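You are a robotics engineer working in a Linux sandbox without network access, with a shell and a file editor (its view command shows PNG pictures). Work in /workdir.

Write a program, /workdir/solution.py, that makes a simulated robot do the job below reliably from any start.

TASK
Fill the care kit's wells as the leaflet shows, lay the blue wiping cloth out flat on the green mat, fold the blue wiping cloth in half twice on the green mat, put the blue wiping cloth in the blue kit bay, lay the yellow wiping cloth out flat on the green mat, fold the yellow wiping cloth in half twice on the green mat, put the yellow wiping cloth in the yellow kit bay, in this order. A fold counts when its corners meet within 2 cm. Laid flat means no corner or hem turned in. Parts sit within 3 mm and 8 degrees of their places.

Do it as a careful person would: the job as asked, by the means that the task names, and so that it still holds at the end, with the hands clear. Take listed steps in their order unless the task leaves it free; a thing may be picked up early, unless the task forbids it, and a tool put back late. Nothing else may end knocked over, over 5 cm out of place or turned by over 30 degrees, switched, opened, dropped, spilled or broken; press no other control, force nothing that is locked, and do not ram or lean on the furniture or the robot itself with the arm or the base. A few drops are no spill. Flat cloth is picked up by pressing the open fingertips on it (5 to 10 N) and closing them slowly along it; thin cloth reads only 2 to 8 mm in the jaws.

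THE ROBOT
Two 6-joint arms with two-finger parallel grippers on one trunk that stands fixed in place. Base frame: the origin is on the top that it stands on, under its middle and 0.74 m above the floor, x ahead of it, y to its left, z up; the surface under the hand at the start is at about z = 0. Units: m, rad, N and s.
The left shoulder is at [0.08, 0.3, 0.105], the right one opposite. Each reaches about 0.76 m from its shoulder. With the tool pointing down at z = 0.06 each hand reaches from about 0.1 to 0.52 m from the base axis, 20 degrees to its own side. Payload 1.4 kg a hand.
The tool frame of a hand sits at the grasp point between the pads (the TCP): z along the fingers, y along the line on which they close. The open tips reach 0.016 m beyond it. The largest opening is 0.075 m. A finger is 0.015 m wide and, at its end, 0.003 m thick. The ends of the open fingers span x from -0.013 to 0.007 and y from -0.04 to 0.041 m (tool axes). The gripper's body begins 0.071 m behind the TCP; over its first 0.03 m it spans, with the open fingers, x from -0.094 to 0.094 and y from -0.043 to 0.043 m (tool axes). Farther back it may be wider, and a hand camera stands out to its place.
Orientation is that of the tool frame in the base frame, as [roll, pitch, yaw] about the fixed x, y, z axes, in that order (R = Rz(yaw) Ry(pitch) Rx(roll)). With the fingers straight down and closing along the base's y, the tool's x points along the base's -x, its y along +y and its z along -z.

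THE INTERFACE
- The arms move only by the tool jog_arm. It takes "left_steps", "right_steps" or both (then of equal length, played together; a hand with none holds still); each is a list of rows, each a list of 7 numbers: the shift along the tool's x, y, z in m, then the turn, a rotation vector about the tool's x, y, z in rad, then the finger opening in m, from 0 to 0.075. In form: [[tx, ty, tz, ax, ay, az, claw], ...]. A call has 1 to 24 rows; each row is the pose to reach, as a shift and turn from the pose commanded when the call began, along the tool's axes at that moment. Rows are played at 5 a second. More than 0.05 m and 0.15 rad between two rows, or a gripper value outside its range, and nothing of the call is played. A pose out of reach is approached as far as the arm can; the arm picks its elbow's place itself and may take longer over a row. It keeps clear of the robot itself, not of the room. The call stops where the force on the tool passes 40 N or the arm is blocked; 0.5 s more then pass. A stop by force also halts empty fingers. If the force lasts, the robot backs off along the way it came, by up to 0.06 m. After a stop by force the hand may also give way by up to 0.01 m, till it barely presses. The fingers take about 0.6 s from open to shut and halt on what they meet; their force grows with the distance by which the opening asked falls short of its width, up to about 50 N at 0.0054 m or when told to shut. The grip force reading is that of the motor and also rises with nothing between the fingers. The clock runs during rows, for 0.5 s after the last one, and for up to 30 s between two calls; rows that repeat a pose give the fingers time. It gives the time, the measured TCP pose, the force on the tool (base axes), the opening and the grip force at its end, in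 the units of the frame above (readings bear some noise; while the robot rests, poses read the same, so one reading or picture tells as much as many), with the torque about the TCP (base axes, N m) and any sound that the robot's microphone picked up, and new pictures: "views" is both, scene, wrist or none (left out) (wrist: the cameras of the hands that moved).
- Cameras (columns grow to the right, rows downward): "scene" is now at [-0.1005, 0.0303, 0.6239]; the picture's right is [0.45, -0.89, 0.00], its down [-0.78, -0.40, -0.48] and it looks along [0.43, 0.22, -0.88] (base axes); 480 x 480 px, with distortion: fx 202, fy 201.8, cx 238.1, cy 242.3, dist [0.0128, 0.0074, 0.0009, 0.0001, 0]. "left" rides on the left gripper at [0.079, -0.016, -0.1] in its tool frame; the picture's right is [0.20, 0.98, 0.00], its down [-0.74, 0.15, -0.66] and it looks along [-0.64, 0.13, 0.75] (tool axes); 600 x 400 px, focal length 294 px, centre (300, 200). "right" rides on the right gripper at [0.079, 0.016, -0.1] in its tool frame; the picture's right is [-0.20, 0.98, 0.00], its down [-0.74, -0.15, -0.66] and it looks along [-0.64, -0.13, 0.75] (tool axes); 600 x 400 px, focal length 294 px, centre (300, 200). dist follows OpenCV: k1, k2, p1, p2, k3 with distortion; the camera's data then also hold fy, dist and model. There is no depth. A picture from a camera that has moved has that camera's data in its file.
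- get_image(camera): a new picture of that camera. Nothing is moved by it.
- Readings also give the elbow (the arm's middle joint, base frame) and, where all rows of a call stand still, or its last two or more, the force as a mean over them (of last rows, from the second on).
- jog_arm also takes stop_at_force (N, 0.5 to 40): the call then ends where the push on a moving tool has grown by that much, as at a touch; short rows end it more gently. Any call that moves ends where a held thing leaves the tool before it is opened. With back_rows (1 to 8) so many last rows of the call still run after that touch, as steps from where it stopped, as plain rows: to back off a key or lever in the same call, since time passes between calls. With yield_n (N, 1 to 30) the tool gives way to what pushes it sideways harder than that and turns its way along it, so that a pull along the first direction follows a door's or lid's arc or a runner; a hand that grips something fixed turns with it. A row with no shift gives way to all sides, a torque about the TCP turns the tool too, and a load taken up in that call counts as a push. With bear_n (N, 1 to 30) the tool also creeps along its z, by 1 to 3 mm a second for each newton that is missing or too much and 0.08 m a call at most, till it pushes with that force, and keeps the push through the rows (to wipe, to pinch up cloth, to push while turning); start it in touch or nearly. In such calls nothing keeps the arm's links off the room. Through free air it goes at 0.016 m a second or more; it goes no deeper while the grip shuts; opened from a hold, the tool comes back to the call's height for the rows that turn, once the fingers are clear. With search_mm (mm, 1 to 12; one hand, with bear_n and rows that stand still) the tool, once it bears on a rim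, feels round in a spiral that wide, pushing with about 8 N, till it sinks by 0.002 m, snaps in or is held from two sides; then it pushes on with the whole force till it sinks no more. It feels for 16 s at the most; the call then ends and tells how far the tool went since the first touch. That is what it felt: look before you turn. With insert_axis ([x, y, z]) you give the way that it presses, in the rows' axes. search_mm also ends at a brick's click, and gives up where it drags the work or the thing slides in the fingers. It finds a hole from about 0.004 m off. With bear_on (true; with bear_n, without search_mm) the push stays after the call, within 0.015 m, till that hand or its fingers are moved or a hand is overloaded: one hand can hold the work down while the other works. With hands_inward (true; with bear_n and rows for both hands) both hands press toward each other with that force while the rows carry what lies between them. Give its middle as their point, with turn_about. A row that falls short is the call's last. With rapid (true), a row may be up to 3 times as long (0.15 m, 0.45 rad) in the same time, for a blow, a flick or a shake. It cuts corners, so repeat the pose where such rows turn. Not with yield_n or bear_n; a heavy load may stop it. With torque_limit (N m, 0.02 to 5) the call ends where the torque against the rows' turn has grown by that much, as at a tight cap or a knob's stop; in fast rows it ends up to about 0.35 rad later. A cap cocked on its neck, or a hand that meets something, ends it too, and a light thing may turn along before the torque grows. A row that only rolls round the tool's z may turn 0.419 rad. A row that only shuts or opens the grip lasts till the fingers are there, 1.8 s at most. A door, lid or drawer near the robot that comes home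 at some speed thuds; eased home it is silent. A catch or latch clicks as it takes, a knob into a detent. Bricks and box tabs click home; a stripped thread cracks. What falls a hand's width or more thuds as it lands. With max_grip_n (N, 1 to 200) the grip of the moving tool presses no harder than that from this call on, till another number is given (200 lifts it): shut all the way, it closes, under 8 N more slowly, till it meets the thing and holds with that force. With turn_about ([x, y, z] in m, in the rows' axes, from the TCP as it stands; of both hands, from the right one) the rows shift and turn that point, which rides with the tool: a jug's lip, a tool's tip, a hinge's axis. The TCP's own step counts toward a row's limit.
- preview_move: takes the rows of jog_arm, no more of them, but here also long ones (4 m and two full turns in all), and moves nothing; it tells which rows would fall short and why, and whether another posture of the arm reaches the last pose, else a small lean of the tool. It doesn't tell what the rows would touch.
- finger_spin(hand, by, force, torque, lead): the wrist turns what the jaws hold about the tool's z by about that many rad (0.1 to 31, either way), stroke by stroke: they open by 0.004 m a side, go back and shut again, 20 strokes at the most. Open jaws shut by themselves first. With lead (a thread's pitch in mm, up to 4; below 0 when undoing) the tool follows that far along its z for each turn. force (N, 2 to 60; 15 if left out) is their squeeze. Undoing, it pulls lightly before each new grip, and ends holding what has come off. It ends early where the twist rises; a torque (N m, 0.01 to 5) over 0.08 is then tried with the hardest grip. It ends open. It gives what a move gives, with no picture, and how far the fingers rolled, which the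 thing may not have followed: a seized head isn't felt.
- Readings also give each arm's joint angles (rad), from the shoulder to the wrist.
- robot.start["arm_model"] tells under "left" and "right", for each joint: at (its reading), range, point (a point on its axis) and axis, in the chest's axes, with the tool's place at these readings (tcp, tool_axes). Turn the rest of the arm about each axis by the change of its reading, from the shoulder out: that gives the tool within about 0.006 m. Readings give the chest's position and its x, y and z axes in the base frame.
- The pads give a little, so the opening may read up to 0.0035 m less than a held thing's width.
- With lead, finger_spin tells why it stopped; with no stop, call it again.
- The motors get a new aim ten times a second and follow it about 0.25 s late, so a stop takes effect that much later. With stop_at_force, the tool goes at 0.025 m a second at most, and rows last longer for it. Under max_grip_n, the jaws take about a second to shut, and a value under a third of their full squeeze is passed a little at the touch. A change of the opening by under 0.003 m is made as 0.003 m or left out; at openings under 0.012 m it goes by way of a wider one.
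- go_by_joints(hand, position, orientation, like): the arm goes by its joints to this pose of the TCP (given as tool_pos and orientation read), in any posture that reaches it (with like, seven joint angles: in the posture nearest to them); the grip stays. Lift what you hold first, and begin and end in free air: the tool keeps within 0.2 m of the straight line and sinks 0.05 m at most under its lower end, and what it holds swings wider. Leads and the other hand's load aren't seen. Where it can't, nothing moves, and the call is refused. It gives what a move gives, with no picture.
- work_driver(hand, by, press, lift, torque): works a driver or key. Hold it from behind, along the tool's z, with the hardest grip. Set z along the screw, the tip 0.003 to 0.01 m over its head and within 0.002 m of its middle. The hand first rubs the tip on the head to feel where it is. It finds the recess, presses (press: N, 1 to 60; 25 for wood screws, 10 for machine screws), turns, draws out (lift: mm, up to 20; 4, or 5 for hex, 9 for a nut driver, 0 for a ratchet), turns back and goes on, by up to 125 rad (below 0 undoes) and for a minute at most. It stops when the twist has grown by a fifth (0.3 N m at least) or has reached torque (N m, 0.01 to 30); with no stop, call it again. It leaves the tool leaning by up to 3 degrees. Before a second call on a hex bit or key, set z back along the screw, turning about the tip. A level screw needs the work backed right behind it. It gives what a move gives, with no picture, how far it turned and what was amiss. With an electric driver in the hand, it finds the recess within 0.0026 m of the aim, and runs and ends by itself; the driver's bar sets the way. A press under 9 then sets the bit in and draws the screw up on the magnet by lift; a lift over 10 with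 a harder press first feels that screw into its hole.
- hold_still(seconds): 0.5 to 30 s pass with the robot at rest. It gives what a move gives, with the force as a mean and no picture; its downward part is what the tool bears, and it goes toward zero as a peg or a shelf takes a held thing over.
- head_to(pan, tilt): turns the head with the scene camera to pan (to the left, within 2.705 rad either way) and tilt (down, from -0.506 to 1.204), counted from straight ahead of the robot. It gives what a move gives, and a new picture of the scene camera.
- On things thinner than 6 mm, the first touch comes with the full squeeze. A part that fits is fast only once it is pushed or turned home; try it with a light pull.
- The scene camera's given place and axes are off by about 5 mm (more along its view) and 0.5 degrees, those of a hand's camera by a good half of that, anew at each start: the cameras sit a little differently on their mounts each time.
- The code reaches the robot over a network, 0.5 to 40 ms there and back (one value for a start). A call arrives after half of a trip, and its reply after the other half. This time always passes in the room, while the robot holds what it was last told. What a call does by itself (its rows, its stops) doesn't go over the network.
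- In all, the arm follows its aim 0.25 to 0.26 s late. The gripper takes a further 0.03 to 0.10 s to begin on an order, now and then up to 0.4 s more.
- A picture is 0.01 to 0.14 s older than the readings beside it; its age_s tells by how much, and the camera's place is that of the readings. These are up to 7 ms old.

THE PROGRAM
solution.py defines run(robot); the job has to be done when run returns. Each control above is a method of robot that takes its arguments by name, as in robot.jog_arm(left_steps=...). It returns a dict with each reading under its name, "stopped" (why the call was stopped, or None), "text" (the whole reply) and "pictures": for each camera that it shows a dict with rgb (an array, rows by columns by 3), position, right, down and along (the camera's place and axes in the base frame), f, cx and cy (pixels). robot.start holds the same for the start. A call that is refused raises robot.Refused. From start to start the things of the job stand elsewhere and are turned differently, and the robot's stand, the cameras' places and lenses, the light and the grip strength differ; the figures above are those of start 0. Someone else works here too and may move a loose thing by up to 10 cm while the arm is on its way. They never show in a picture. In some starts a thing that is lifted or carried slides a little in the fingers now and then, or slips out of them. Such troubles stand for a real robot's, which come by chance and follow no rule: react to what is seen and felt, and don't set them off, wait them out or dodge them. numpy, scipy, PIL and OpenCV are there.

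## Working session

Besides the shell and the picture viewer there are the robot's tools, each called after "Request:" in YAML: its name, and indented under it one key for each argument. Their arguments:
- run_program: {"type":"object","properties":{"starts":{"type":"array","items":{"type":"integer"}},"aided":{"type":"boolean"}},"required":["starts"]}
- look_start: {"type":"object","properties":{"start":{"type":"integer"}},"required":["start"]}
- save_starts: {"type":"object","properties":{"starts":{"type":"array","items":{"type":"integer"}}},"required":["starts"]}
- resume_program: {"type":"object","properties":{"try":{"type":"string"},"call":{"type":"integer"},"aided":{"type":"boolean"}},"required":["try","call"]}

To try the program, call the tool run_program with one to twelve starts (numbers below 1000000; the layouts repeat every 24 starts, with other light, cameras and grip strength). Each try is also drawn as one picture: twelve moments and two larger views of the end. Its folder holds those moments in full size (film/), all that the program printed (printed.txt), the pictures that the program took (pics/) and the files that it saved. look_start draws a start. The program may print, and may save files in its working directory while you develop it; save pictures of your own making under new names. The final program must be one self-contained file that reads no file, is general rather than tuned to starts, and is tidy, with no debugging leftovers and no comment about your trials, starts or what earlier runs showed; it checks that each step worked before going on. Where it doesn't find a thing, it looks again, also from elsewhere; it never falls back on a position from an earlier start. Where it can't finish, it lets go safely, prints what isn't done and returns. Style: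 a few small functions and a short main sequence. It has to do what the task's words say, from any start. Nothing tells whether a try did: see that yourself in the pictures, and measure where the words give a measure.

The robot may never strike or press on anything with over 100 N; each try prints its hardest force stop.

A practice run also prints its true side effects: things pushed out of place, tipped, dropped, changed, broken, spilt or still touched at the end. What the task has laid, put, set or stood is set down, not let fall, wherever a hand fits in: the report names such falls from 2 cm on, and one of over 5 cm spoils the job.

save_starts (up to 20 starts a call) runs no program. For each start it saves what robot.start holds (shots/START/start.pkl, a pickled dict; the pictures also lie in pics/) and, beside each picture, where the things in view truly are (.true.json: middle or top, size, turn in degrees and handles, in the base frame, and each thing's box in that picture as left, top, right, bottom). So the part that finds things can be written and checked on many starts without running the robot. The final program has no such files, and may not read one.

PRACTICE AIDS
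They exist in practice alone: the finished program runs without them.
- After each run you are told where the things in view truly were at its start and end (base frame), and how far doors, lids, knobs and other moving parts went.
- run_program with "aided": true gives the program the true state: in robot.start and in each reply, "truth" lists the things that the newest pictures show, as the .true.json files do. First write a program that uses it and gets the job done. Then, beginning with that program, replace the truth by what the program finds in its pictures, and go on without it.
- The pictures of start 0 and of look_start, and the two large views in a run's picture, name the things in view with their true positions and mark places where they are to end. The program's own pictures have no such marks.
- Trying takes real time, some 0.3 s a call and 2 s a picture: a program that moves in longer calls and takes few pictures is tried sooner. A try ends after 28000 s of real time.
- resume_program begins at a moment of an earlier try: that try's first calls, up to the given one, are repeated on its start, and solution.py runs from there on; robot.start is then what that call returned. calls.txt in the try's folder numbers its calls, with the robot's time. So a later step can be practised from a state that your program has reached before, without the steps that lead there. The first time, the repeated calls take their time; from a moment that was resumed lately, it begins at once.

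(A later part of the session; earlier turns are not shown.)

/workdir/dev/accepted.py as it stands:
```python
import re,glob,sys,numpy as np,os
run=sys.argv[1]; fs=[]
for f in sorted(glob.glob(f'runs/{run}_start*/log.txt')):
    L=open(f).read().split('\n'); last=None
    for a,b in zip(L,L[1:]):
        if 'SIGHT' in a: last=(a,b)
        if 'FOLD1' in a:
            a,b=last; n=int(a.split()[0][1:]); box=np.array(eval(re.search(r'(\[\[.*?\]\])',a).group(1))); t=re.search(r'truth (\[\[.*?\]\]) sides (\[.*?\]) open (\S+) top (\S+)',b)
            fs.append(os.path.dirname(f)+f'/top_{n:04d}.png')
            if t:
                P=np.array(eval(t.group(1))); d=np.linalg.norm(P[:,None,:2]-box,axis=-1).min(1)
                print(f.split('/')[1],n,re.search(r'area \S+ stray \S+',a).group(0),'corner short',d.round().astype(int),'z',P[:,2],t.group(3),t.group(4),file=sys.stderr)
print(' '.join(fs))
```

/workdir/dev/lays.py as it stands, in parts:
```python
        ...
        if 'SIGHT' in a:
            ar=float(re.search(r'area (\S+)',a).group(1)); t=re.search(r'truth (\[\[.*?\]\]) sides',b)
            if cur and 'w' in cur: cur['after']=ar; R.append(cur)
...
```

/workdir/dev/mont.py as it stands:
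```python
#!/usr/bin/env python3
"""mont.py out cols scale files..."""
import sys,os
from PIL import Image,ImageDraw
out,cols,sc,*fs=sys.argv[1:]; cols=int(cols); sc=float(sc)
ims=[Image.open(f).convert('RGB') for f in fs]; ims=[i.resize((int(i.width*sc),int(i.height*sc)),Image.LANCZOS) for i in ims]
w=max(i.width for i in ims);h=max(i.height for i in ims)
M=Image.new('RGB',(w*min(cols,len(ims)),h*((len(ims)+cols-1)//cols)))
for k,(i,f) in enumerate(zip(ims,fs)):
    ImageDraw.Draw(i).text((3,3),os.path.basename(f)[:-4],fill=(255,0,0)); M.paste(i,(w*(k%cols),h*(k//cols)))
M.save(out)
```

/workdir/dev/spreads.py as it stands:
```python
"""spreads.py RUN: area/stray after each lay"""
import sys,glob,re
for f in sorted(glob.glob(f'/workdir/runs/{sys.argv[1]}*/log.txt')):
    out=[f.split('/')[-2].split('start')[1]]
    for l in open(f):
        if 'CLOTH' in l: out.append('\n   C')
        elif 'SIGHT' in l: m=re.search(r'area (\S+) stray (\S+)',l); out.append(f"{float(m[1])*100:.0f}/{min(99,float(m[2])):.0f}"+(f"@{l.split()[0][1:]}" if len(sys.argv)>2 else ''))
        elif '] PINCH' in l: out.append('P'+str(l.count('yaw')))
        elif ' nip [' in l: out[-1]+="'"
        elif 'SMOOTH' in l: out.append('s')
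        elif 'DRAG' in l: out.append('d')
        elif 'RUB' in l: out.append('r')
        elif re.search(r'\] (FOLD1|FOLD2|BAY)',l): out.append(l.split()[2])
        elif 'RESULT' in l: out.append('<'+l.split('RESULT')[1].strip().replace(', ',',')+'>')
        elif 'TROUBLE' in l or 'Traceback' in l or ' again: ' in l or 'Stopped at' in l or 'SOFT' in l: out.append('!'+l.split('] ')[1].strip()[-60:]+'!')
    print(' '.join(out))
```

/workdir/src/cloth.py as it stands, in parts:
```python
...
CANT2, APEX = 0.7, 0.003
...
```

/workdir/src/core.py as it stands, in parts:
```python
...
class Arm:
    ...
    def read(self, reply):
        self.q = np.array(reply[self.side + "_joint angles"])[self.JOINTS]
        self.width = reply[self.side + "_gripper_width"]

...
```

```bash
cd /workdir; grep -hE "again|Stopped|Traceback|SOFT|END|REPLY|STANDUP" runs/070_start*/log.txt | cut -c1-170 | head -70; python3 dev/spreads.py 070 | cut -c1-420 | head -30
```

```text
[274 425s] Laying the cloth out again: the right hand holds no cloth.
[302 471s] REPLY jog_arm stopped in row 6 (left hand): the held thing left the tool; the commanded pose is now the measured one []
[328 516s] REPLY jog_arm stopped in row 2 (left hand): the held thing left the tool; the commanded pose is now the measured one []
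[476 776s] REPLY jog_arm stopped in row 3 (right hand): the held thing left the tool; the commanded pose is now the measured one []
[686 1145s] REPLY jog_arm stopped in row 3 (left hand): the held thing left the tool; the commanded pose is now the measured one []
[751 1233s] REPLY jog_arm stopped in row 2 (left hand): the held thing left the tool; the commanded pose is now the measured one []
[922 1502s] REPLY jog_arm stopped in row 2 (right hand): the held thing left the tool; the commanded pose is now the measured one []
[1040 1691s] END real 4053 cpu 63 pics 185
[260 384s] REPLY jog_arm stopped in row 3 (right hand): the held thing left the tool; the commanded pose is now the measured one []
[286 435s] REPLY jog_arm stopped in row 4 (right hand): the held thing left the tool; the commanded pose is now the measured one []
[417 625s] Beginning the cloth again: the fold has not come out square.
[435 651s] REPLY jog_arm stopped in row 2 (right hand): the held thing left the tool; the commanded pose is now the measured one []
[447 672s] REPLY jog_arm None ['right hand out of reach, approached as far as the arm can: row 5 (row 5: the arm would meet the other arm; short by 0.017 m and 0.035 rad)
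[448 673s] Laying the cloth out again: the robot cut a move short.
[620 998s] REPLY jog_arm stopped in row 3 (left hand): the held thing left the tool; the commanded pose is now the measured one []
[805 1296s] REPLY jog_arm stopped in row 3 (left hand): the held thing left the tool; the commanded pose is now the measured one []
[805 1296s] Beginning the cloth again: stopped in row 3 (left hand): the held thing left the tool; the commanded pose is now the measured one.
[834 1350s] Laying the cloth out again: the left hand does not reach [0.19 0.3  0.01].
[1314 2131s] Traceback run:1720 > run:1656 > stow_cloth:1636 > spread:1461 > smooth_out:1440 > _limit:1846 SystemError('time cap')
[1314 2131s] END real 5134 cpu 82 pics 244
[424 697s] REPLY jog_arm stopped in row 2 (right hand): the held thing left the tool; the commanded pose is now the measured one []
[517 858s] REPLY jog_arm stopped in row 3 (left hand): the held thing left the tool; the commanded pose is now the measured one []
[672 1116s] Beginning the cloth again: the fold has not come out square.
[1198 1984s] END real 4536 cpu 71 pics 191
[329 515s] REPLY jog_arm stopped in row 3 (right hand): the held thing left the tool; the commanded pose is now the measured one []
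[428 703s] Beginning the cloth again: the fold has not come out square.
[938 1491s] Beginning the cloth again: its corners would not meet.
[955 1514s] REPLY jog_arm stopped in row 6 (left hand): the held thing left the tool; the commanded pose is now the measured one []
[1180 1890s] END real 4671 cpu 67 pics 198
[166 235s] Seeking the hand brush again: it is no longer where it was seen.
[286 416s] REPLY jog_arm stopped in row 4 (left hand): the held thing left the tool; the commanded pose is now the measured one []
[350 541s] REPLY jog_arm stopped in row 5 (left hand): the held thing left the tool; the commanded pose is now the measured one []
[381 616s] REPLY jog_arm stopped in row 3 (right hand): the held thing left the tool; the commanded pose is now the measured one []
[454 772s] REPLY jog_arm stopped in row 3 (right hand): the held thing left the tool; the commanded pose is now the measured one []
[464 786s] REPLY jog_arm stopped in row 3 (right hand): the held thing left the tool; the commanded pose is now the measured one []
[826 1393s] Laying the cloth out again: the right hand holds no cloth.
[1048 1732s] Beginning the cloth again: its corners would not meet.
[1070 1759s] REPLY jog_arm stopped in row 3 (left hand): the held thing left the tool; the commanded pose is now the measured one []
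[1071 1760s] REPLY jog_arm stopped in row 1 (left hand): the held thing left the tool; the commanded pose is now the measured one []
[1079 1776s] REPLY jog_arm stopped in row 2 (left hand): the held thing left the tool; the commanded pose is now the measured one []
[1165 1940s] Laying the cloth out again: the right hand holds no cloth.
[1203 1994s] Laying the cloth out again: the left hand holds no cloth.
[1266 2107s] Traceback run:1720 > run:1656 > stow_cloth:1636 > spread:1459 > _limit:1846 SystemError('time cap')
[1266 2107s] END real 5209 cpu 82 pics 226
[251 340s] REPLY jog_arm stopped in row 5 (right hand): the held thing left the tool; the commanded pose is now the measured one []
[513 746s] REPLY jog_arm stopped in row 5 (right hand): the force on the tool passed its limit at 40 N (the readings are from after the stop); the commanded pose is now t
[513 746s] Laying the cloth out again: stopped in row 5 (right hand): the force on the tool passed its limit at 40 N (the readings are from after the stop); the commanded
[722 1074s] Beginning the cloth again: FORCED.
[1051 1620s] Beginning the cloth again: the fold has not come out square.
[1354 2086s] END real 4885 cpu 87 pics 270
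[253 392s] REPLY jog_arm stopped in row 2 (left hand): the held thing left the tool; the commanded pose is now the measured one []
[700 1071s] Beginning the cloth again: FORCED.
[770 1204s] REPLY jog_arm stopped in row 3 (left hand): the held thing left the tool; the commanded pose is now the measured one []
[935 1450s] END real 3262 cpu 52 pics 179
[352 526s] REPLY jog_arm stopped in row 3 (left hand): the held thing left the tool; the commanded pose is now the measured one []
[401 600s] REPLY jog_arm stopped in row 2 (left hand): the held thing left the tool; the commanded pose is now the measured one []
[550 827s] REPLY jog_arm None ['right hand out of reach, approached as far as the arm can: row 5 (row 5: the arm would meet the other arm; short by 0.007 m and 0.052 rad)
[552 828s] Laying the cloth out again: the robot cut a move short.
[974 1502s] END real 3341 cpu 61 pics 199
[293 424s] REPLY jog_arm stopped in row 3 (right hand): the held thing left the tool; the commanded pose is now the measured one []
[752 1125s] Beginning the cloth again: FORCED.
[1041 1581s] END real 3545 cpu 59 pics 196
[200 287s] REPLY jog_arm stopped in row 6 (left hand): the held thing left the tool; the commanded pose is now the measured one []
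[291 430s] REPLY jog_arm stopped in row 5 (left hand): the held thing left the tool; the commanded pose is now the measured one []
[291 430s] Laying the cloth out again: stopped in row 5 (left hand): the held thing left the tool; the commanded pose is now the measured one.
[435 662s] REPLY jog_arm stopped in row 3 (right hand): the held thing left the tool; the commanded pose is now the measured one []
[445 685s] REPLY jog_arm stopped in row 3 (right hand): the held thing left the tool; the commanded pose is now the measured one []
[1003 1521s] END real 3629 cpu 57 pics 190
[260 369s] REPLY jog_arm stopped in row 6 (left hand): the held thing left the tool; the commanded pose is now the measured one []
[282 423s] REPLY jog_arm stopped in row 2 (right hand): the held thing left the tool; the commanded pose is now the measured one []
37 
   C 23/54 P2' 44/26 d 44/23 P2'' 93/16 P2' !Laying the cloth out again: the right hand holds no cloth.! 41/17 P2' 74/12 P2'' 100/17 P2' 100/15 s s s 100/16 s s s s 100/17 P2' 97/19 P2''' 97/17 P2' 99/21 P2''' 96/19 P2' 99/20 P2' 101/10 s 101/11 P1' FOLD1 P2' 48/11 <half [19,24] [20,31]> s s d 49/9 <half [1,8] [10,16]> FOLD2 P1' 26/10 <quarter 26 26> s s s 26/10 <quarter 19 20> BAY P1'' <bay 28 29> 
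   C 29/37 P2'' 57/99 d 53/64 P2' 75/18 P2' 99/13 s 100/5 P1' FOLD1 P2'' 48/9 <half [16,17] [16,17]> s d s 49/9 <half [7,15] [11,15]> FOLD2 P1' 25/5 <quarter 9 16> s s 25/6 <quarter 11 14> BAY P1' <bay 7 13>
38 
   C 23/25 P2' 44/17 d 41/18 P2' 82/17 P2'' 98/8 P2'' 99/8 s 100/6 P1' FOLD1 P2' 51/12 <half [3,11] [3,11]> s d s 51/10 <half [6,10] [6,10]> FOLD2 P1' 32/20 !Beginning the cloth again: the fold has not come out square.! 32/17 P2'' !Laying the cloth out again: the robot cut a move short.! 32/27 P2' 65/46 P2' 56/26 P2' 93/13 P2' 95/27 P2'' 96/8 P2'' 95/13 P2'' 96/8 P2' 98/11 s s 98/7 P1' FOLD1 P2' 50/9 <half [9,13] [13
   C 29/37 P2' 45/31 d 41/35 P2' 88/35 P2' 98/8 s !1461 > smooth_out:1440 > _limit:1846 SystemError('time cap')!
39 
   C 24/54 P2' 44/19 d 44/20 P2' 87/22 P2' 100/16 s s 101/14 P2'' 95/13 P2' 100/11 P2' 99/19 s s 100/12 s s 100/11 P2' 95/18 P2'' 99/16 P2' 100/13 s s s 102/13 s 100/13 P2'' 98/9 P2' 100/13 s s 101/9 P1' FOLD1 P2' 51/13 <half [14,20] [14,25]> s s d 51/15 <half [4,10] [7,14]> FOLD2 P1' 33/21 !Beginning the cloth again: the fold has not come out square.! 32/18 P2' 59/32 P2''' 99/23 s s 99/9 P1' FOLD1 P2'' 49/12 <half [
   C 29/39 P2' 49/51 d 49/49 P2' 82/16 P2'' 100/10 s s 100/6 P1' FOLD1 P2''' 50/6 <half [9,16] [9,22]> s d s d 50/7 <half [4,10] [4,11]> FOLD2 P1' 26/8 <quarter 22 25> s s 26/8 <quarter 16 18> BAY P1' <bay 15 18>
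46 
   C 24/26 P2' 44/23 d 44/99 P2'' 81/40 P2' 98/11 s s s 100/11 s 100/12 P2'' 98/15 P2' 100/11 s s 101/6 P1' FOLD1 P2'' 49/19 !Beginning the cloth again: the fold has not come out square.! 49/20 P2' 99/14 P2' 100/12 s s 101/8 P1' FOLD1 P2' 51/9 <half [10,15] [13,21]> s d s 50/12 <half [12,14] [12,18]> FOLD2 P1' 26/10 <quarter 21 23> s s s 26/10 <quarter 15 15> BAY P1' <bay 11 13> 
   C 29/37 P2'' 46/99 d 42/59 P2' 83/24 P2'' 98/14 s s 98/9 P1' FOLD1 P2' 48/9 <half [8,28] [9,28]> s s d 50/9 <half [5,9] [5,11]> FOLD2 P1' 26/24 <quarter 17 19> s s s s !Beginning the cloth again: its corners would not meet.! 27/21 P2' 33/21 P2'' 67/18 P2'' 96/14 s 95/10 P1' FOLD1 P2' 48/7 <half [19,25] [26,28]> s s d 48/8 <half [9,15] [10,19]> FOLD2 P1' 25/6 <quarter 10 18> s s 25/5 <quarter 12 13> BAY P1' <bay 17
47 !ing the hand brush again: it is no longer where it was seen.! 
   C 24/54 P2' 44/11 P2'' 71/17 P2''' 72/26 P2'' 83/24 P2'' 93/37 P2'' 97/17 P2' 96/15 P2''' 98/18 P2' 91/30 P2' 92/30 P2' 89/28 P2' 99/19 s s s 100/11 P1' FOLD1 P2' 52/11 <half [5,6] [14,18]> s d s d 51/15 <half [4,5] [6,11]> FOLD2 P1' 26/5 <quarter 22 25> s s s 26/4 <quarter 10 13> BAY P1' <bay 13 14> 
   C 29/39 P2'' 57/36 P2' !Laying the cloth out again: the right hand holds no cloth.! 96/21 P2' 100/10 s 99/15 s 99/8 P1' FOLD1 P2' 47/7 <half [4,7] [7,10]> s d s d 48/11 <half [3,14] [4,14]> FOLD2 P1' 26/8 <quarter 16 18> s s s s !Beginning the cloth again: its corners would not meet.! 26/7 P2''' 27/30 P2' 36/21 P2' 32/19 P2''' !Laying the cloth out again: the right hand holds no cloth.! 36/19 P2''' !Laying the clo
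48 
   C 24/27 P2'' 46/13 d 44/22 P2' 88/18 P2' 95/17 P2' 101/10 s 101/9 P1' FOLD1 P2' 51/8 <half [7,11] [7,15]> s d s d 51/5 <half [1,4] [2,11]> FOLD2 P1' 26/7 <quarter 10 22> s s 26/6 <quarter 9 16> BAY P1' <bay 10 16> 
   C 29/35 P2' 42/32 P2 !after the stop); the commanded pose is now the measured one.! 42/99 P2' 83/24 P2' 99/13 P2' 98/12 s 98/6 P1' FOLD1 P2' 50/13 <half [6,21] [11,28]> s d s 49/9 <half [4,20] [7,24]> FOLD2 P1' 25/5 <quarter 7 17> s s 25/5 <quarter 10 10> !Beginning the cloth again: FORCED.! 26/8 P2'' 63/58 P2' 80/20 P2' 95/20 P2' 97/18 P2' 99/16 P2'' 94/16 P2' 98/16 P2' 99/16 s s s 99/8 P1' FOLD1 P2' 50/8 <half [
49 
   C 23/23 P2' 44/13 d 45/12 P2''' 85/22 P2' 100/8 s 100/5 P1' FOLD1 P2' 51/10 <half [9,17] [17,22]> s d s d 51/9 <half [3,11] [4,23]> FOLD2 P1' 26/7 <quarter 25 32> s s s 27/9 <quarter 18 23> BAY P1' <bay 16 23> 
   C 29/39 P2'' 61/46 P2' 98/8 s 98/6 P1' FOLD1 P2'' 50/10 <half [15,17] [20,24]> s d s 51/8 <half [9,13] [10,13]> FOLD2 P1' 27/12 <quarter 22 31> s s 26/8 <quarter 19 19> !Beginning the cloth again: FORCED.! 27/8 P2'' 64/66 P2' 98/6 P2'' 100/5 P1' FOLD1 P2'' 51/7 <half [10,16] [11,19]> s d s 50/7 <half [8,13] [12,13]> FOLD2 P1' 26/6 <quarter 13 19> s s 26/6 <quarter 6 9> BAY P1' <bay 6 11>
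50 
   C 23/47 P2' 43/99 d 43/29 P2' 72/40 P2' 79/20 P2' 97/26 P2'' 100/13 s 100/9 P1'' FOLD1 P2' 51/9 <half [8,10] [8,26]> s s d 52/7 <half [3,12] [3,16]> FOLD2 P1' 27/6 <quarter 20 25> s s 27/7 <quarter 14 16> BAY P1' <bay 16 27> 
   C 30/36 P2' !Laying the cloth out again: the robot cut a move short.! 44/78 P2'' 43/77 d 42/71 P2' 86/24 P2' 99/11 P2' 97/10 P2' 99/15 s s 99/14 s s 99/11 P2' 95/20 P2' 99/12 s s 98/10 P1' FOLD1 P2' 49/11 <half [1,15] [13,21]> s s d 49/8 <half [8,19] [12,19]> FOLD2 P1' 26/5 <quarter 23 32> s s 26/4 <quarter 10 21> BAY P1' <bay 25 31>
51 
   C 24/26 P2' 42/20 d 43/20 P2'' 95/11 s s 95/26 P2'' 97/13 P2' 100/12 s s 100/9 P1' FOLD1 P2' 51/7 <half [7,10] [7,16]> s d s 51/7 <half [6,15] [6,17]> FOLD2 P1' 26/6 <quarter 27 30> s s s 26/6 <quarter 16 19> BAY P1' <bay 12 21> 
   C 30/36 P2' 45/55 d 43/43 P2' 72/17 P2' 99/10 s s 99/6 P1' FOLD1 P2' 49/5 <half [7,19] [19,21]> s s d 49/5 <half [6,8] [12,15]> FOLD2 P1' 26/5 <quarter 10 17> s s 26/5 <quarter 11 13> !Beginning the cloth again: FORCED.! 26/8 P2' 79/54 P2' 95/18 P2' 99/7 s 100/11 s 99/9 P1' FOLD1 P2' 45/9 <half [7,10] [12,15]> s d s d 49/6 <half [10,15] [15,16]> FOLD2 P1' 26/10 <quarter 20 29> s s s s 26/6 <quarter 14 16> BAY P1' 
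52 
   C 23/50 P2'' 45/44 d 39/46 P2'' 42/44 P2' !g left the tool; the commanded pose is now the measured one.! 40/36 P2' 54/63 d 48/45 P2'' 90/14 P2' 97/16 P2''' 101/13 s s s s 101/9 P1' FOLD1 P2'' 51/11 <half [5,13] [5,13]> s d s 50/8 <half [5,10] [5,11]> FOLD2 P1' 27/5 <quarter 16 20> s s s 27/5 <quarter 11 14> BAY P1' <bay 20 21> 
   C 29/36 P2'' 56/56 P2' 93/17 P2' 97/21 s s 96/18 s s s 96/17 P2' 96/15 s s s 97/10 P1' FOLD1 P2' 49/8 <half [11,25] [13,27]> s d s 49/10 <half [8,13] [9,18]> FOLD2 P1' 26/7 <quarter 13 29> s s 26/6 <quarter 9 10> BAY P1' <bay 11 12>
```

```bash
cd /workdir && python3 dev/corners.py 070 | cut -c1-200 | head -50
```

```text
start37 B H 18, -5, 8 -20, 14,19 | H  0,  1,10  -6,  5,14 | Q  4, -1, 8  -5, -3, 5  18,-16, 6 | Q  6,  0, 5   2,  1, 4  16,-11, 7 | B  0, -1, 3  -2,  1, 2   4,-26,10
start37 Y H-12,-10,-2   8, 15,-1 | H  7, -2, 8   3, 15, 0 | Q  8,  2, 7   7, -5,14   5, -4,15 | Q 10,  5, 5   9,  0,11   7,  2,11 | B  7, -1, 6   5, -4,11   4, -3,12
start38 B H  3, -1, 0  -9, -6, 0 | H  5, -3, 0  -7, -7, 1
start38 B H -7, -5,17   4, 12, 3 | H -4, -6,15   4, 11, 0 | Q -6,  9,12  -8,  0,10  -6,-15,19
start38 B H  4,-11,10  -6, 15,14 | H  5, -2, 2   6, 10, 9 | Q  6, -3, 4  15, -6,-1   8,-18,16 | Q  7,  0, 3  16, -6,-3  11, -6,11 | B  2, -1, 2   9, -6,-4   6, -9, 8
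start39 B H 17,-10,16 -11,  8, 3 | H  9, -5,10  -3, -3, 6
start39 B H  9,  0,13  -8, -4,-5 | H  1, -2, 7  -3,-16, 3 | Q  5,  3, 7   9,-30, 7  10, -6,17 | Q  4,  4, 6  12,-16, 6  11, -2,12 | B  0, -1, 6   3,-22, 7   3, -8,12
start39 Y H 14, -7,15   9,  1, 0 | H 10,  0, 5   4,  2, 0 | Q 15,  3, 5  11, -1,14   6,-17,18 | Q 15,  4, 4  12,  1,13   8, -4, 9 | B  4, -5, 3   0, -8,12  -6,-14, 9
start46 B H 10, -3, 7 -11, 10,15 | H 11, -5, 3  -1, 14,11 | Q 11, -4, 3  15,-13, 4  12,-17,10 | Q  8, -7, 3  12, -9, 3   9, -8, 8 | B  4, -5, 5   8, -7, 5   7, -7, 9
start46 Y H -5, -6, 5   1, 28,-3 | H  5,  1, 1   9,  1, 7 | Q  5,  1, 1  13,  8, 2   4, -7, 9
start46 Y H-25, -2, 7  -1, 19,21 | H -5, -7, 6  -1, 15,12 | Q -7,  1, 3  -7,  0, 4  -1, -7,17 | Q -8,  1, 3 -10, -3, 2   1,  1, 8 | B-13, -4, 4 -15, -8, 3  -5, -5, 9
start47 B H  3, -4,17  -2,  6,12 | H  0, -4,10  -4, -3, 4 | Q  8,  0, 6   8, -2, 6   8,-20,13 | Q  9,  2, 4  10,  3, 5   8, -6, 8 | B  5, -1, 2   8, -1, 3  10, -8, 5
start47 Y H  3, -3, 9  -4,  6, 1 | H  1, -3, 3   4, 13, 4 | Q  2, 15, 5   1,  4,10  -5,  1,14
start48 B H  7,  0, 1  -7,  9,10 | H -1,  1, 2  -1,  4,10 | Q  4,  4, 1   7, -3, 4   5, -6,21 | Q  4,  5, 1   8,  2, 2   9, -3,13 | B  0,  2, 1   3,  0, 2   4, -7,14
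start48 Y H -2, -6, 9 -15, 15,18 | H -2, -4, 6   3, 20,12 | Q -4,  3, 3   2,  3, 2   3,  0,17 | Q -4,  3, 2   3,  4, 1   6,  1, 5
start48 Y H -5, -5, 8  -1, 14,13 | H  4,-10, 7   1,  7,10
start48 Y H -1, -1, 4 -11, 12,18 | H  4, -1, 1  -1,  4,11 | Q  4,  0, 1   0,  6, 2   7,-22,21 | Q  4, -1, 1   4,  7, 0  12, -3,14 | B  1, -1, 1   1,  3, 2   7, -8,16
start49 B H 15, -8, 2   8,  5,20 | H  1, -3, 3  11,  2,20 | Q  2, -2, 1   0,  1, 2  -4,-24,21 | Q  3, -2, 1   1, 11, 0   6, -6,15 | B  1, -3, 2  -2,  5, 0   3,-10,17
start49 Y H -9,-15, 9  -3, 15,19 | H -4,-12, 2   1,  9, 3 | Q -2,-11, 2  -7, -2,12  -3,-22,21 | Q -2,-11, 2  -7, -1,10   8,-12,11
start49 Y H-12,-11,10  -8, -6,-4 | H -7, -3, 9  -7,-11, 1 | Q -5,  0, 7 -11, -4,15   1,  0,13 | Q -4,  1, 5   0, -2, 9   2,  1, 8 | B -3,  0, 5   2, -3,10   2, -2, 8
start50 B H  4, -7, 0  -8,  6,24 | H  1, -3, 0  12, -1,11 | Q  0, -6, 0   2, -2, 3  -4,-20,15 | Q  1, -7, 0   3, -2, 2   5,-13, 8 | B  1, -7, 1   1, -3,18   3,-16,21
start50 Y H  0,  1,13  13,  8,15 | H -6, -5, 9  19,  1, 3 | Q -2, -1, 2   1, -3,15 -16,-16,23 | Q -2,  1, 1   0, -1,11  -4, -9,19 | B -6,  0, 6 -19, -5,10 -20,-15,18
start51 B H  3, -6, 1   7, -7,12 | H  5, -4, 0  14, -5, 9 | Q  5, -2, 0  -3, 11, 5  -9,-15,19 | Q  5, -2, 0  -3, 12, 2  -3, -1,16 | B  0, -1, 2  -8,  6, 5  -9, -6,18
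start51 Y H  5, -5,18 -10, 16,10 | H -8, -1,13  -1,  6,10 | Q -1, -1, 8   5, -5, 6   4,-10,14 | Q  0, -1, 2   8, -4, 0   7, -8, 7
start51 Y H  5,  5,10  -8,  6,11 | H -4,-10,11   4, 14, 7 | Q -3,  1, 8   8,-11, 5  -1,-20,21 | Q -3,  3, 5   4, -9, 5  -7, -7,12 | B -6,  3,10  -3,-13, 7 -18,-21,13
start52 B H  4, -3,-1 -13,  0, 3 | H  5, -2, 0   2, 10, 4 | Q  6,  0, 0   8,-14, 8   6,-15,12 | Q  4, -1, 0   5,-10, 8   3, -8,10 | B  1, -4, 0  -2,-20, 5  -5,-19, 6
start52 Y H -4,-10, 7 -21, 13,11 | H -4, -7, 5  -5, 12,13 | Q -6, -1, 2  -8, -4, 4   0,-13,26 | Q -6, -1, 2  -1, -1, 2   3, -2, 6 | B -7, -1, 2  -3, -2, 2   1, -9, 7
start53 B H 27,-19,17   1, -1, 9 | H 23,-12,11   2, -6, 7
start53 B H-10,  0, 0   3,  8,15 | H  3, -1, 0   8,  6, 2 | Q -6, -1,-2 -14,-25,21 -17,-21,26
start53 B H -9,  3,11 -15, 14,15 | H  1, -3, 7  -6, 17,14 | Q -7,  7, 5  -3,  4, 5   2, -2,11 | Q -7,  7, 4  -2,  5, 3   6, -1, 9 | B-11,  9, 6 -11,  6, 7 -11, -9, 9
start54 B H -2,  8, 1  -8,  8, 9 | H -5,  3, 1 -13, 10, 7 | Q -4,  2, 0 -13,  3, 0   3, -3,14 | Q -4,  1, 0  -9,  7,-1   3, -3, 5 | B -2,  1,-2  -7,  6, 0   3, -4, 4
start54 Y H 14,-13, 8   9, 34,15 | H  7, -1, 3  28,  8,11 | Q  7,  0, 1  23, -2, 0  -1,-27,20
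start54 Y H -8,-11, 9   9,  0,13 | H -4, -3, 9   6,  7, 4 | Q -2, -3, 9  -5, -1, 9  -3,-19,15 | Q -1, -1, 6  -3,  1, 7   2,-13,15 | B -4, -3, 9 -17, -2, 7 -12,-17,15
(0, 'half') median [[3.0, -5.0, 8.0], [-6.0, 8.0, 12.0]] sd [[10.0, 6.0, 7.0], [7.0, 9.0, 9.0]]
(1, 'half') median [[1.0, -3.0, 5.0], [2.0, 6.0, 7.0]] sd [[6.0, 3.0, 6.0], [6.0, 7.0, 6.0]]
(2, 'quarter') median [[2.0, 0.0, 3.0], [1.0, -2.0, 5.0], [2.0, -15.0, 17.0]] sd [[6.0, 3.0, 3.0], [10.0, 4.0, 4.0], [7.0, 9.0, 6.0]]
(3, 'quarter') median [[2.0, 0.5, 2.5], [3.0, -0.5, 3.0], [6.0, -5.0, 9.5]] sd [[7.0, 3.0, 2.0], [7.0, 5.0, 4.0], [4.0, 4.0, 4.0]]
(4, 'bay') median [[0.0, -1.0, 3.0], [-2.0, -3.0, 5.0], [3.0, -9.0, 10.0]] sd [[4.0, 3.0, 3.0], [7.0, 6.0, 4.0], [6.0, 6.0, 4.0]]
```

```bash
cd /workdir && grep -hE "again|Stopped|Traceback|SOFT|END" runs/070_start5[34]/log.txt | cut -c1-150; cat dev/bays.py | head -30;  python3 dev/bays.py 070 | head -24; grep VARIANT runs/070_start*/log.txt | sed 's/.*start\([0-9]*\).*VARIANT/\1/' | tr '\n' ';'
```

```text
[338 515s] Laying the cloth out again: the right hand holds no cloth.
[694 1074s] Beginning the cloth again: the fold has not come out square.
[954 1502s] Beginning the cloth again: its corners would not meet.
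[1363 2150s] Traceback run:1720 > run:1656 > stow_cloth:1636 > spread:1459 > _limit:1846 SystemError('time cap')
[1363 2150s] END real 5153 cpu 81 pics 257
[777 1191s] Beginning the cloth again: its corners would not meet.
[1013 1593s] END real 3718 cpu 58 pics 185
import re,glob,os,sys,numpy as np
fs=[]
for f in sorted(glob.glob(f'runs/{sys.argv[1]}_start*/log.txt')):
    L=open(f).read().split('\n'); on=False
    for a in L:
        if 'SIGHT' in a: m=re.search(r'(\[\[.*?\]\])',a); box=m and np.array(eval(m.group(1)))
        if 'BAY' in a: on=True
        if on and 'ONE' in a: one=a.split('off ')[1].split(' z')[0]+a.split(' w')[-1]
        if on and 'release at' in a: at=np.array(eval(re.search(r'at (\[\[.*?\]\])',a).group(1))[0]); aim=np.array(eval(re.search(r'aim (\[\[.*?\]\])',a).group(1))[0]); w=a.split(']] ')[-1]
        m=re.search(r'\] bay (\[\[.*?\]\]).*top (\S+)',a)
        if on and m:
            on=False; P=np.array(eval(m.group(1))); c=np.array([412 if at[0]>300 else 218,555]); d=at[:2]-P[:,:2].mean(0)
            apex=box[(box@[-1,1]).argmax()]; e=apex-box.mean(0)
            print(f.split('/')[1][9:],'BY'[c[0]<300 and 1 or 0],'apex0',apex,'h0',round(np.degrees(np.arctan2(e[1],e[0]))),one,w,'hand',at[:2]-c,'lag',(at-aim)[:2],'corners',(P[:,:2].mean(0)-c).round(),'len',round(np.linalg.norm(d)),'head',round(np.degrees(np.arctan2(d[1],d[0]))),'z',np.sort(P[:,2]),m.group(2))
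    fs+=sorted(glob.glob(os.path.dirname(f)+'/bay_*.png'))
os.system('python3 dev/mont.py tmp/a.png 6 1.15 '+' '.join(fs))
37 B apex0 [334 231] h0 130 [0, -2] 0.0053 [0.003] hand [-51  55] lag [ 5 -3] corners [ 94. -34.] len 170 head 148 z [17 19 20 27] 0.043
37 Y apex0 [326 243] h0 134 [7, 5] 0.0042 [0.004] hand [-56  57] lag [ 1 -2] corners [ 68. -65.] len 174 head 135 z [ 5 11 16 17] 0.027
38 B apex0 [322 235] h0 132 [3, 2] 0.0049 [0.0047] hand [-70  65] lag [0 0] corners [ 27. -87.] len 180 head 123 z [11 15 17 23] 0.023
39 B apex0 [352 226] h0 129 [5, 5] 0.004 [0.0031] hand [-37  54] lag [ 3 -1] corners [ 86. -75.] len 179 head 134 z [ 5 11 12 17] 0.04
39 Y apex0 [344 228] h0 130 [3, 4] 0.0028 [0.0028] hand [-38  54] lag [ 1 -3] corners [ 60. -81.] len 167 head 126 z [ 7 10 16 19] 0.036
46 B apex0 [327 228] h0 133 [8, 6] 0.0044 [0.004] hand [-48  54] lag [ 6 -2] corners [ 67. -80.] len 177 head 131 z [ 5 10 10 14] 0.02
46 Y apex0 [333 224] h0 136 [2, 4] 0.0048 [0.0046] hand [-53  57] lag [0 0] corners [ 59. -59.] len 161 head 134 z [ 9 12 13 18] 0.035
47 B apex0 [340 235] h0 130 [6, 5] 0.0041 [0.0041] hand [-44  57] lag [ 7 -4] corners [ 79. -82.] len 185 head 132 z [11 13 14 16] 0.019
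48 B apex0 [337 228] h0 131 [4, 3] 0.0048 [0.0048] hand [-59  63] lag [ 3 -1] corners [ 75. -50.] len 175 head 140 z [ 5  6  7 19] 0.025
48 Y apex0 [324 235] h0 134 [3, 4] 0.0046 [0.0044] hand [-59  58] lag [ 3 -4] corners [ 82. -54.] len 181 head 141 z [ 5  6  7 21] 0.023
49 B apex0 [327 233] h0 133 [2, 0] 0.0037 [0.0037] hand [-62  60] lag [ 3 -3] corners [ 42. -80.] len 174 head 126 z [ 5  5  7 22] 0.025
49 Y apex0 [318 251] h0 133 [5, 7] 0.0054 [0.0048] hand [-64  56] lag [ 1 -6] corners [ 79. -46.] len 176 head 145 z [ 5 10 13 15] 0.034
50 B apex0 [326 225] h0 133 [6, 7] 0.0043 [0.0041] hand [-49  58] lag [ 5 -2] corners [ 97. -50.] len 182 head 143 z [ 5  6 23 26] 0.026
50 Y apex0 [328 231] h0 133 [-3, -2] 0.0029 [0.0021] hand [-54  57] lag [ 0 -2] corners [ 50. -85.] len 176 head 126 z [ 5 11 15 23] 0.035
51 B apex0 [327 228] h0 131 [4, 6] 0.0065 [0.003] hand [-65  61] lag [ 2 -2] corners [ 60. -61.] len 174 head 136 z [ 5  7 10 23] 0.024
51 Y apex0 [327 236] h0 132 [-4, -8] 0.0027 [0.0027] hand [-65  59] lag [ 1 -3] corners [ 66. -74.] len 187 head 135 z [ 5 12 15 18] 0.028
52 B apex0 [323 237] h0 127 [3, 3] 0.004 [0.0037] hand [-54  62] lag [ 5 -2] corners [ 76. -51.] len 173 head 139 z [ 9  9 14 15] 0.029
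52 Y apex0 [328 226] h0 130 [0, 2] 0.0042 [0.0034] hand [-56  62] lag [ 2 -2] corners [ 49. -82.] len 178 head 126 z [ 5  7  7 12] 0.029
53 B apex0 [338 242] h0 130 [-1, -5] 0.0035 [0.0019] hand [-57  63] lag [ 4 -4] corners [ 62. -78.] len 185 head 130 z [ 5 11 12 14] 0.039
54 B apex0 [316 232] h0 130 [8, 5] 0.0046 [0.0044] hand [-67  64] lag [ 3 -3] corners [ 68. -60.] len 183 head 137 z [ 7  9  9 13] 0.022
54 Y apex0 [315 258] h0 133 [-1, -4] 0.0026 [0.0024] hand [-69  64] lag [ 1 -1] corners [ 45. -76.] len 181 head 129 z [ 6 13 15 21] 0.026
37 0.7 0.01;37 0.95 0.003;38 0.95 0.003;38 0.7 0.01;39 0.7 0.003;39 0.95 0.01;46 0.95 0.003;46 0.7 0.01;47 0.7 0.003;47 0.95 0.01;48 0.95 0.01;48 0.7 0.003;49 0.7 0.01;49 0.95 0.003;50 0.95 0.003;50 0.7 0.01;51 0.7 0.003;51 0.95 0.01;52 0.95 0.01;52 0.7 0.003;53 0.7 0.01;53 0.95 0.003;54 0.95 0.003;54 0.7 0.01;
```

View /workdir/tmp/a.png

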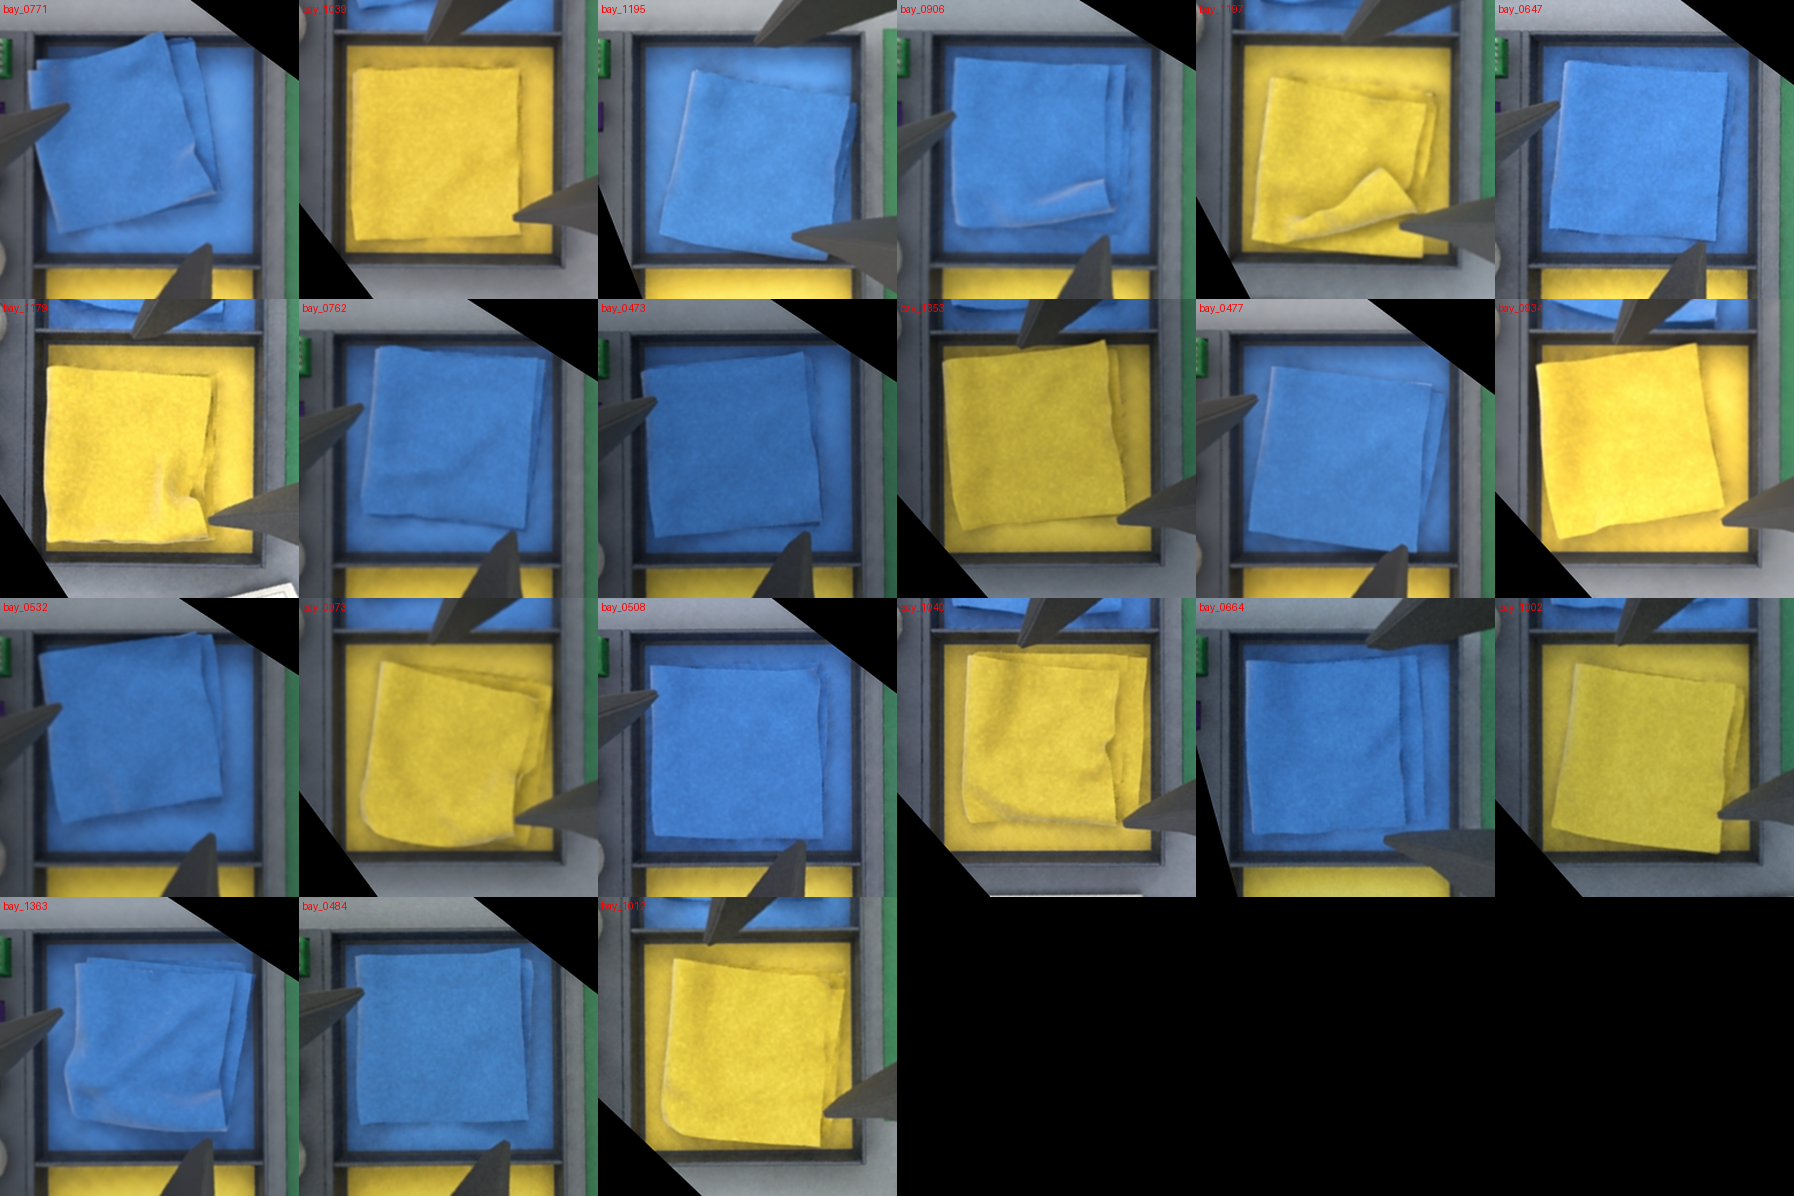

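```bash
cd /workdir
cat > dev/stage.py <<'EOF'
"""stage.py RUN which : montage of top pictures. which = half (before fold 2), quarter (before bay), flat, bad"""
import re,glob,sys,os,cv2,numpy as np
ims=[]
for f in sorted(glob.glob(f'runs/{sys.argv[1]}_start*/log.txt')):
    L=open(f).read().split('\n'); d=os.path.dirname(f)
    for i,l in enumerate(L):
        if 'SIGHT' in l: n=int(l[1:].split()[0])
        key=dict(half='FOLD2',quarter='] BAY',flat='FOLD1',bad='Beginning')[sys.argv[2]]
        if key in l and 'FORCED' not in l:
            im=cv2.imread(f'{d}/top_{n:04d}.png'); w,h=dict(half=(340,200),quarter=(200,200),flat=(360,360),bad=(340,260))[sys.argv[2]]
            im=cv2.getRectSubPix(im,(w,h),(240,220)); 
            if sys.argv[2]=='half': im=im[:,:130]
            med=np.median(im[h//2-20:h//2+20,70:110],(0,1)); im=((im-med)*1.6+med).clip(0,255).astype(np.uint8); s=float(sys.argv[3]); im=cv2.resize(im,None,fx=s,fy=s,interpolation=cv2.INTER_CUBIC)
            tag=f'{d[14:]}@{n}'
            if sys.argv[2]=='half':
                w=next(x for x in L[i:] if 'widths' in x).split('[')[-1][:-1]; a=float(re.search(r'area (\S+)',next(x for x in L[i:] if 'SIGHT' in x)).group(1)); tag+=f' {float(w)*1e3:.1f}'+(' X' if a>.29 else '')
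            cv2.putText(im,tag,(3,16),0,.55,(0,0,255),2); ims.append(im)
c=int(sys.argv[4])
while len(ims)%c: ims.append(ims[0]*0)
cv2.imwrite('tmp/a.png',np.vstack([np.hstack(ims[i:i+c]) for i in range(0,len(ims),c)]))
EOF
python3 dev/stage.py 070 half 1.35 11
```

```text
(no output)
```

View /workdir/tmp/a.png

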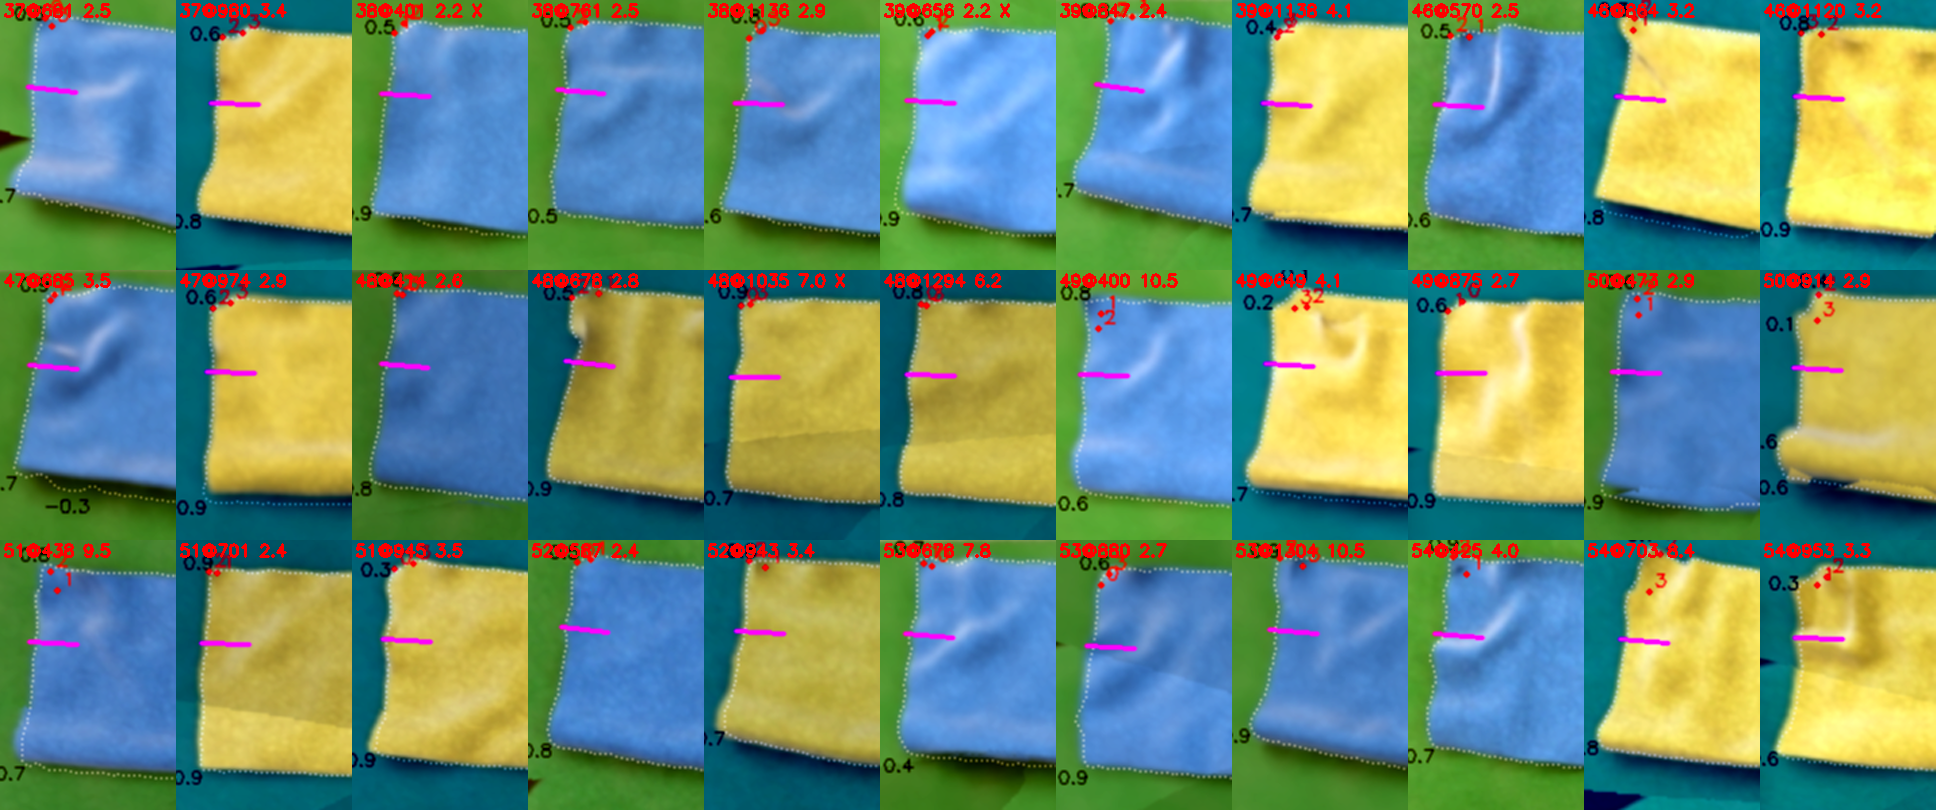

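```bash
cd /workdir && python3 dev/stage.py 070 bad 1.1 5 && cp tmp/a.png tmp/b.png; python3 dev/accepted.py 070 | cut -c1-140 | head -40
```

```text
runs/070_start37/top_0610.png runs/070_start37/top_0908.png runs/070_start38/top_0331.png runs/070_start38/top_0691.png runs/070_start38/top070_start37 610 area 1.01 stray 11.1 corner short [3 9 6 6] z [5 3 4 3] 1.0 0.012
070_start37 908 area 1.0 stray 5.2 corner short [ 4  6  4 11] z [11  9  3 19] 0.99 0.019
070_start38 331 area 1.0 stray 6.2 corner short [ 5  7 16  2] z [ 8  9 18 13] 0.99 0.018
070_start38 691 area 0.98 stray 7.1 corner short [13  6  4  2] z [ 9 13  6  3] 0.98 0.014
070_start38 1066 area 1.0 stray 6.1 corner short [4 4 1 4] z [3 8 3 3] 1.0 0.01
070_start39 584 area 1.01 stray 9.2 corner short [4 6 6 7] z [3 5 9 3] 0.99 0.01
070_start39 766 area 0.99 stray 9.0 corner short [ 7  7  8 11] z [13 12 13  3] 0.97 0.013
070_start39 1050 area 1.0 stray 6.2 corner short [4 4 4 6] z [ 3  4  7 13] 1.0 0.013
070_start46 396 area 1.01 stray 6.0 corner short [ 4 11 10  6] z [ 3 14  9  7] 0.99 0.014
070_start46 508 area 1.01 stray 8.5 corner short [4 6 6 7] z [12  3  3  9] 1.0 0.014
070_start46 794 area 0.98 stray 9.4 corner short [8 6 3 5] z [ 3 13 13 12] 0.96 0.017
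070_start46 1048 area 0.95 stray 10.0 corner short [ 6  4 13  7] z [8 3 8 3] 0.95 0.029
070_start47 606 area 1.0 stray 10.6 corner short [ 5 13  8  8] z [3 6 6 9] 0.98 0.018
070_start47 894 area 0.99 stray 7.5 corner short [ 3 13  5  5] z [ 3 18  9 10] 0.98 0.018
070_start48 334 area 1.01 stray 8.8 corner short [6 4 8 4] z [14  6  3  9] 0.99 0.014
070_start48 612 area 0.98 stray 6.4 corner short [15  7  2  4] z [3 6 5 3] 0.99 0.018
070_start48 973 area 0.99 stray 8.4 corner short [ 4  2  4 12] z [ 3  3 10  3] 0.99 0.011
070_start48 1241 area 1.0 stray 5.7 corner short [ 4  3  5 10] z [ 3  3 13  3] 1.0 0.013
070_start49 320 area 1.0 stray 5.2 corner short [2 4 3 4] z [11  5  3  3] 0.99 0.011
070_start49 571 area 0.98 stray 6.5 corner short [ 3  4 10  2] z [ 3  4 23  3] 0.98 0.023
070_start49 797 area 1.0 stray 5.4 corner short [6 6 0 3] z [5 7 3 3] 1.0 0.011
070_start50 395 area 1.0 stray 8.8 corner short [7 4 6 9] z [ 3  3  5 18] 0.99 0.018
070_start50 839 area 0.98 stray 10.0 corner short [ 8 16 14  5] z [ 3 11 14  3] 0.98 0.017
070_start51 368 area 1.0 stray 9.0 corner short [ 4  5  2 19] z [ 3  3 13 17] 0.99 0.017
070_start51 630 area 0.99 stray 5.9 corner short [3 6 1 4] z [5 4 3 3] 1.0 0.01
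070_start51 862 area 0.99 stray 8.6 corner short [4 4 4 4] z [ 3  3  3 13] 1.0 0.013
070_start52 512 area 1.01 stray 8.8 corner short [ 6  5  9 10] z [ 3 13 16  9] 0.99 0.016
070_start52 872 area 0.97 stray 10.2 corner short [14  9  7  2] z [3 6 3 3] 0.97 0.016
070_start53 580 area 1.01 stray 4.8 corner short [7 5 3 2] z [5 3 3 3] 1.0 0.008
070_start53 809 area 0.98 stray 7.1 corner short [8 7 3 7] z [ 4 12  6 12] 0.98 0.012
070_start53 1215 area 1.01 stray 6.9 corner short [3 5 6 4] z [3 3 3 3] 1.0 0.008
070_start54 355 area 0.99 stray 7.1 corner short [9 5 9 8] z [15  3 10 10] 0.98 0.017
070_start54 610 area 0.98 stray 7.0 corner short [3 4 7 6] z [ 3 10  3  3] 0.99 0.015
070_start54 882 area 0.98 stray 9.6 corner short [ 2 15  7  1] z [ 4  3 18  3] 0.98 0.018
```

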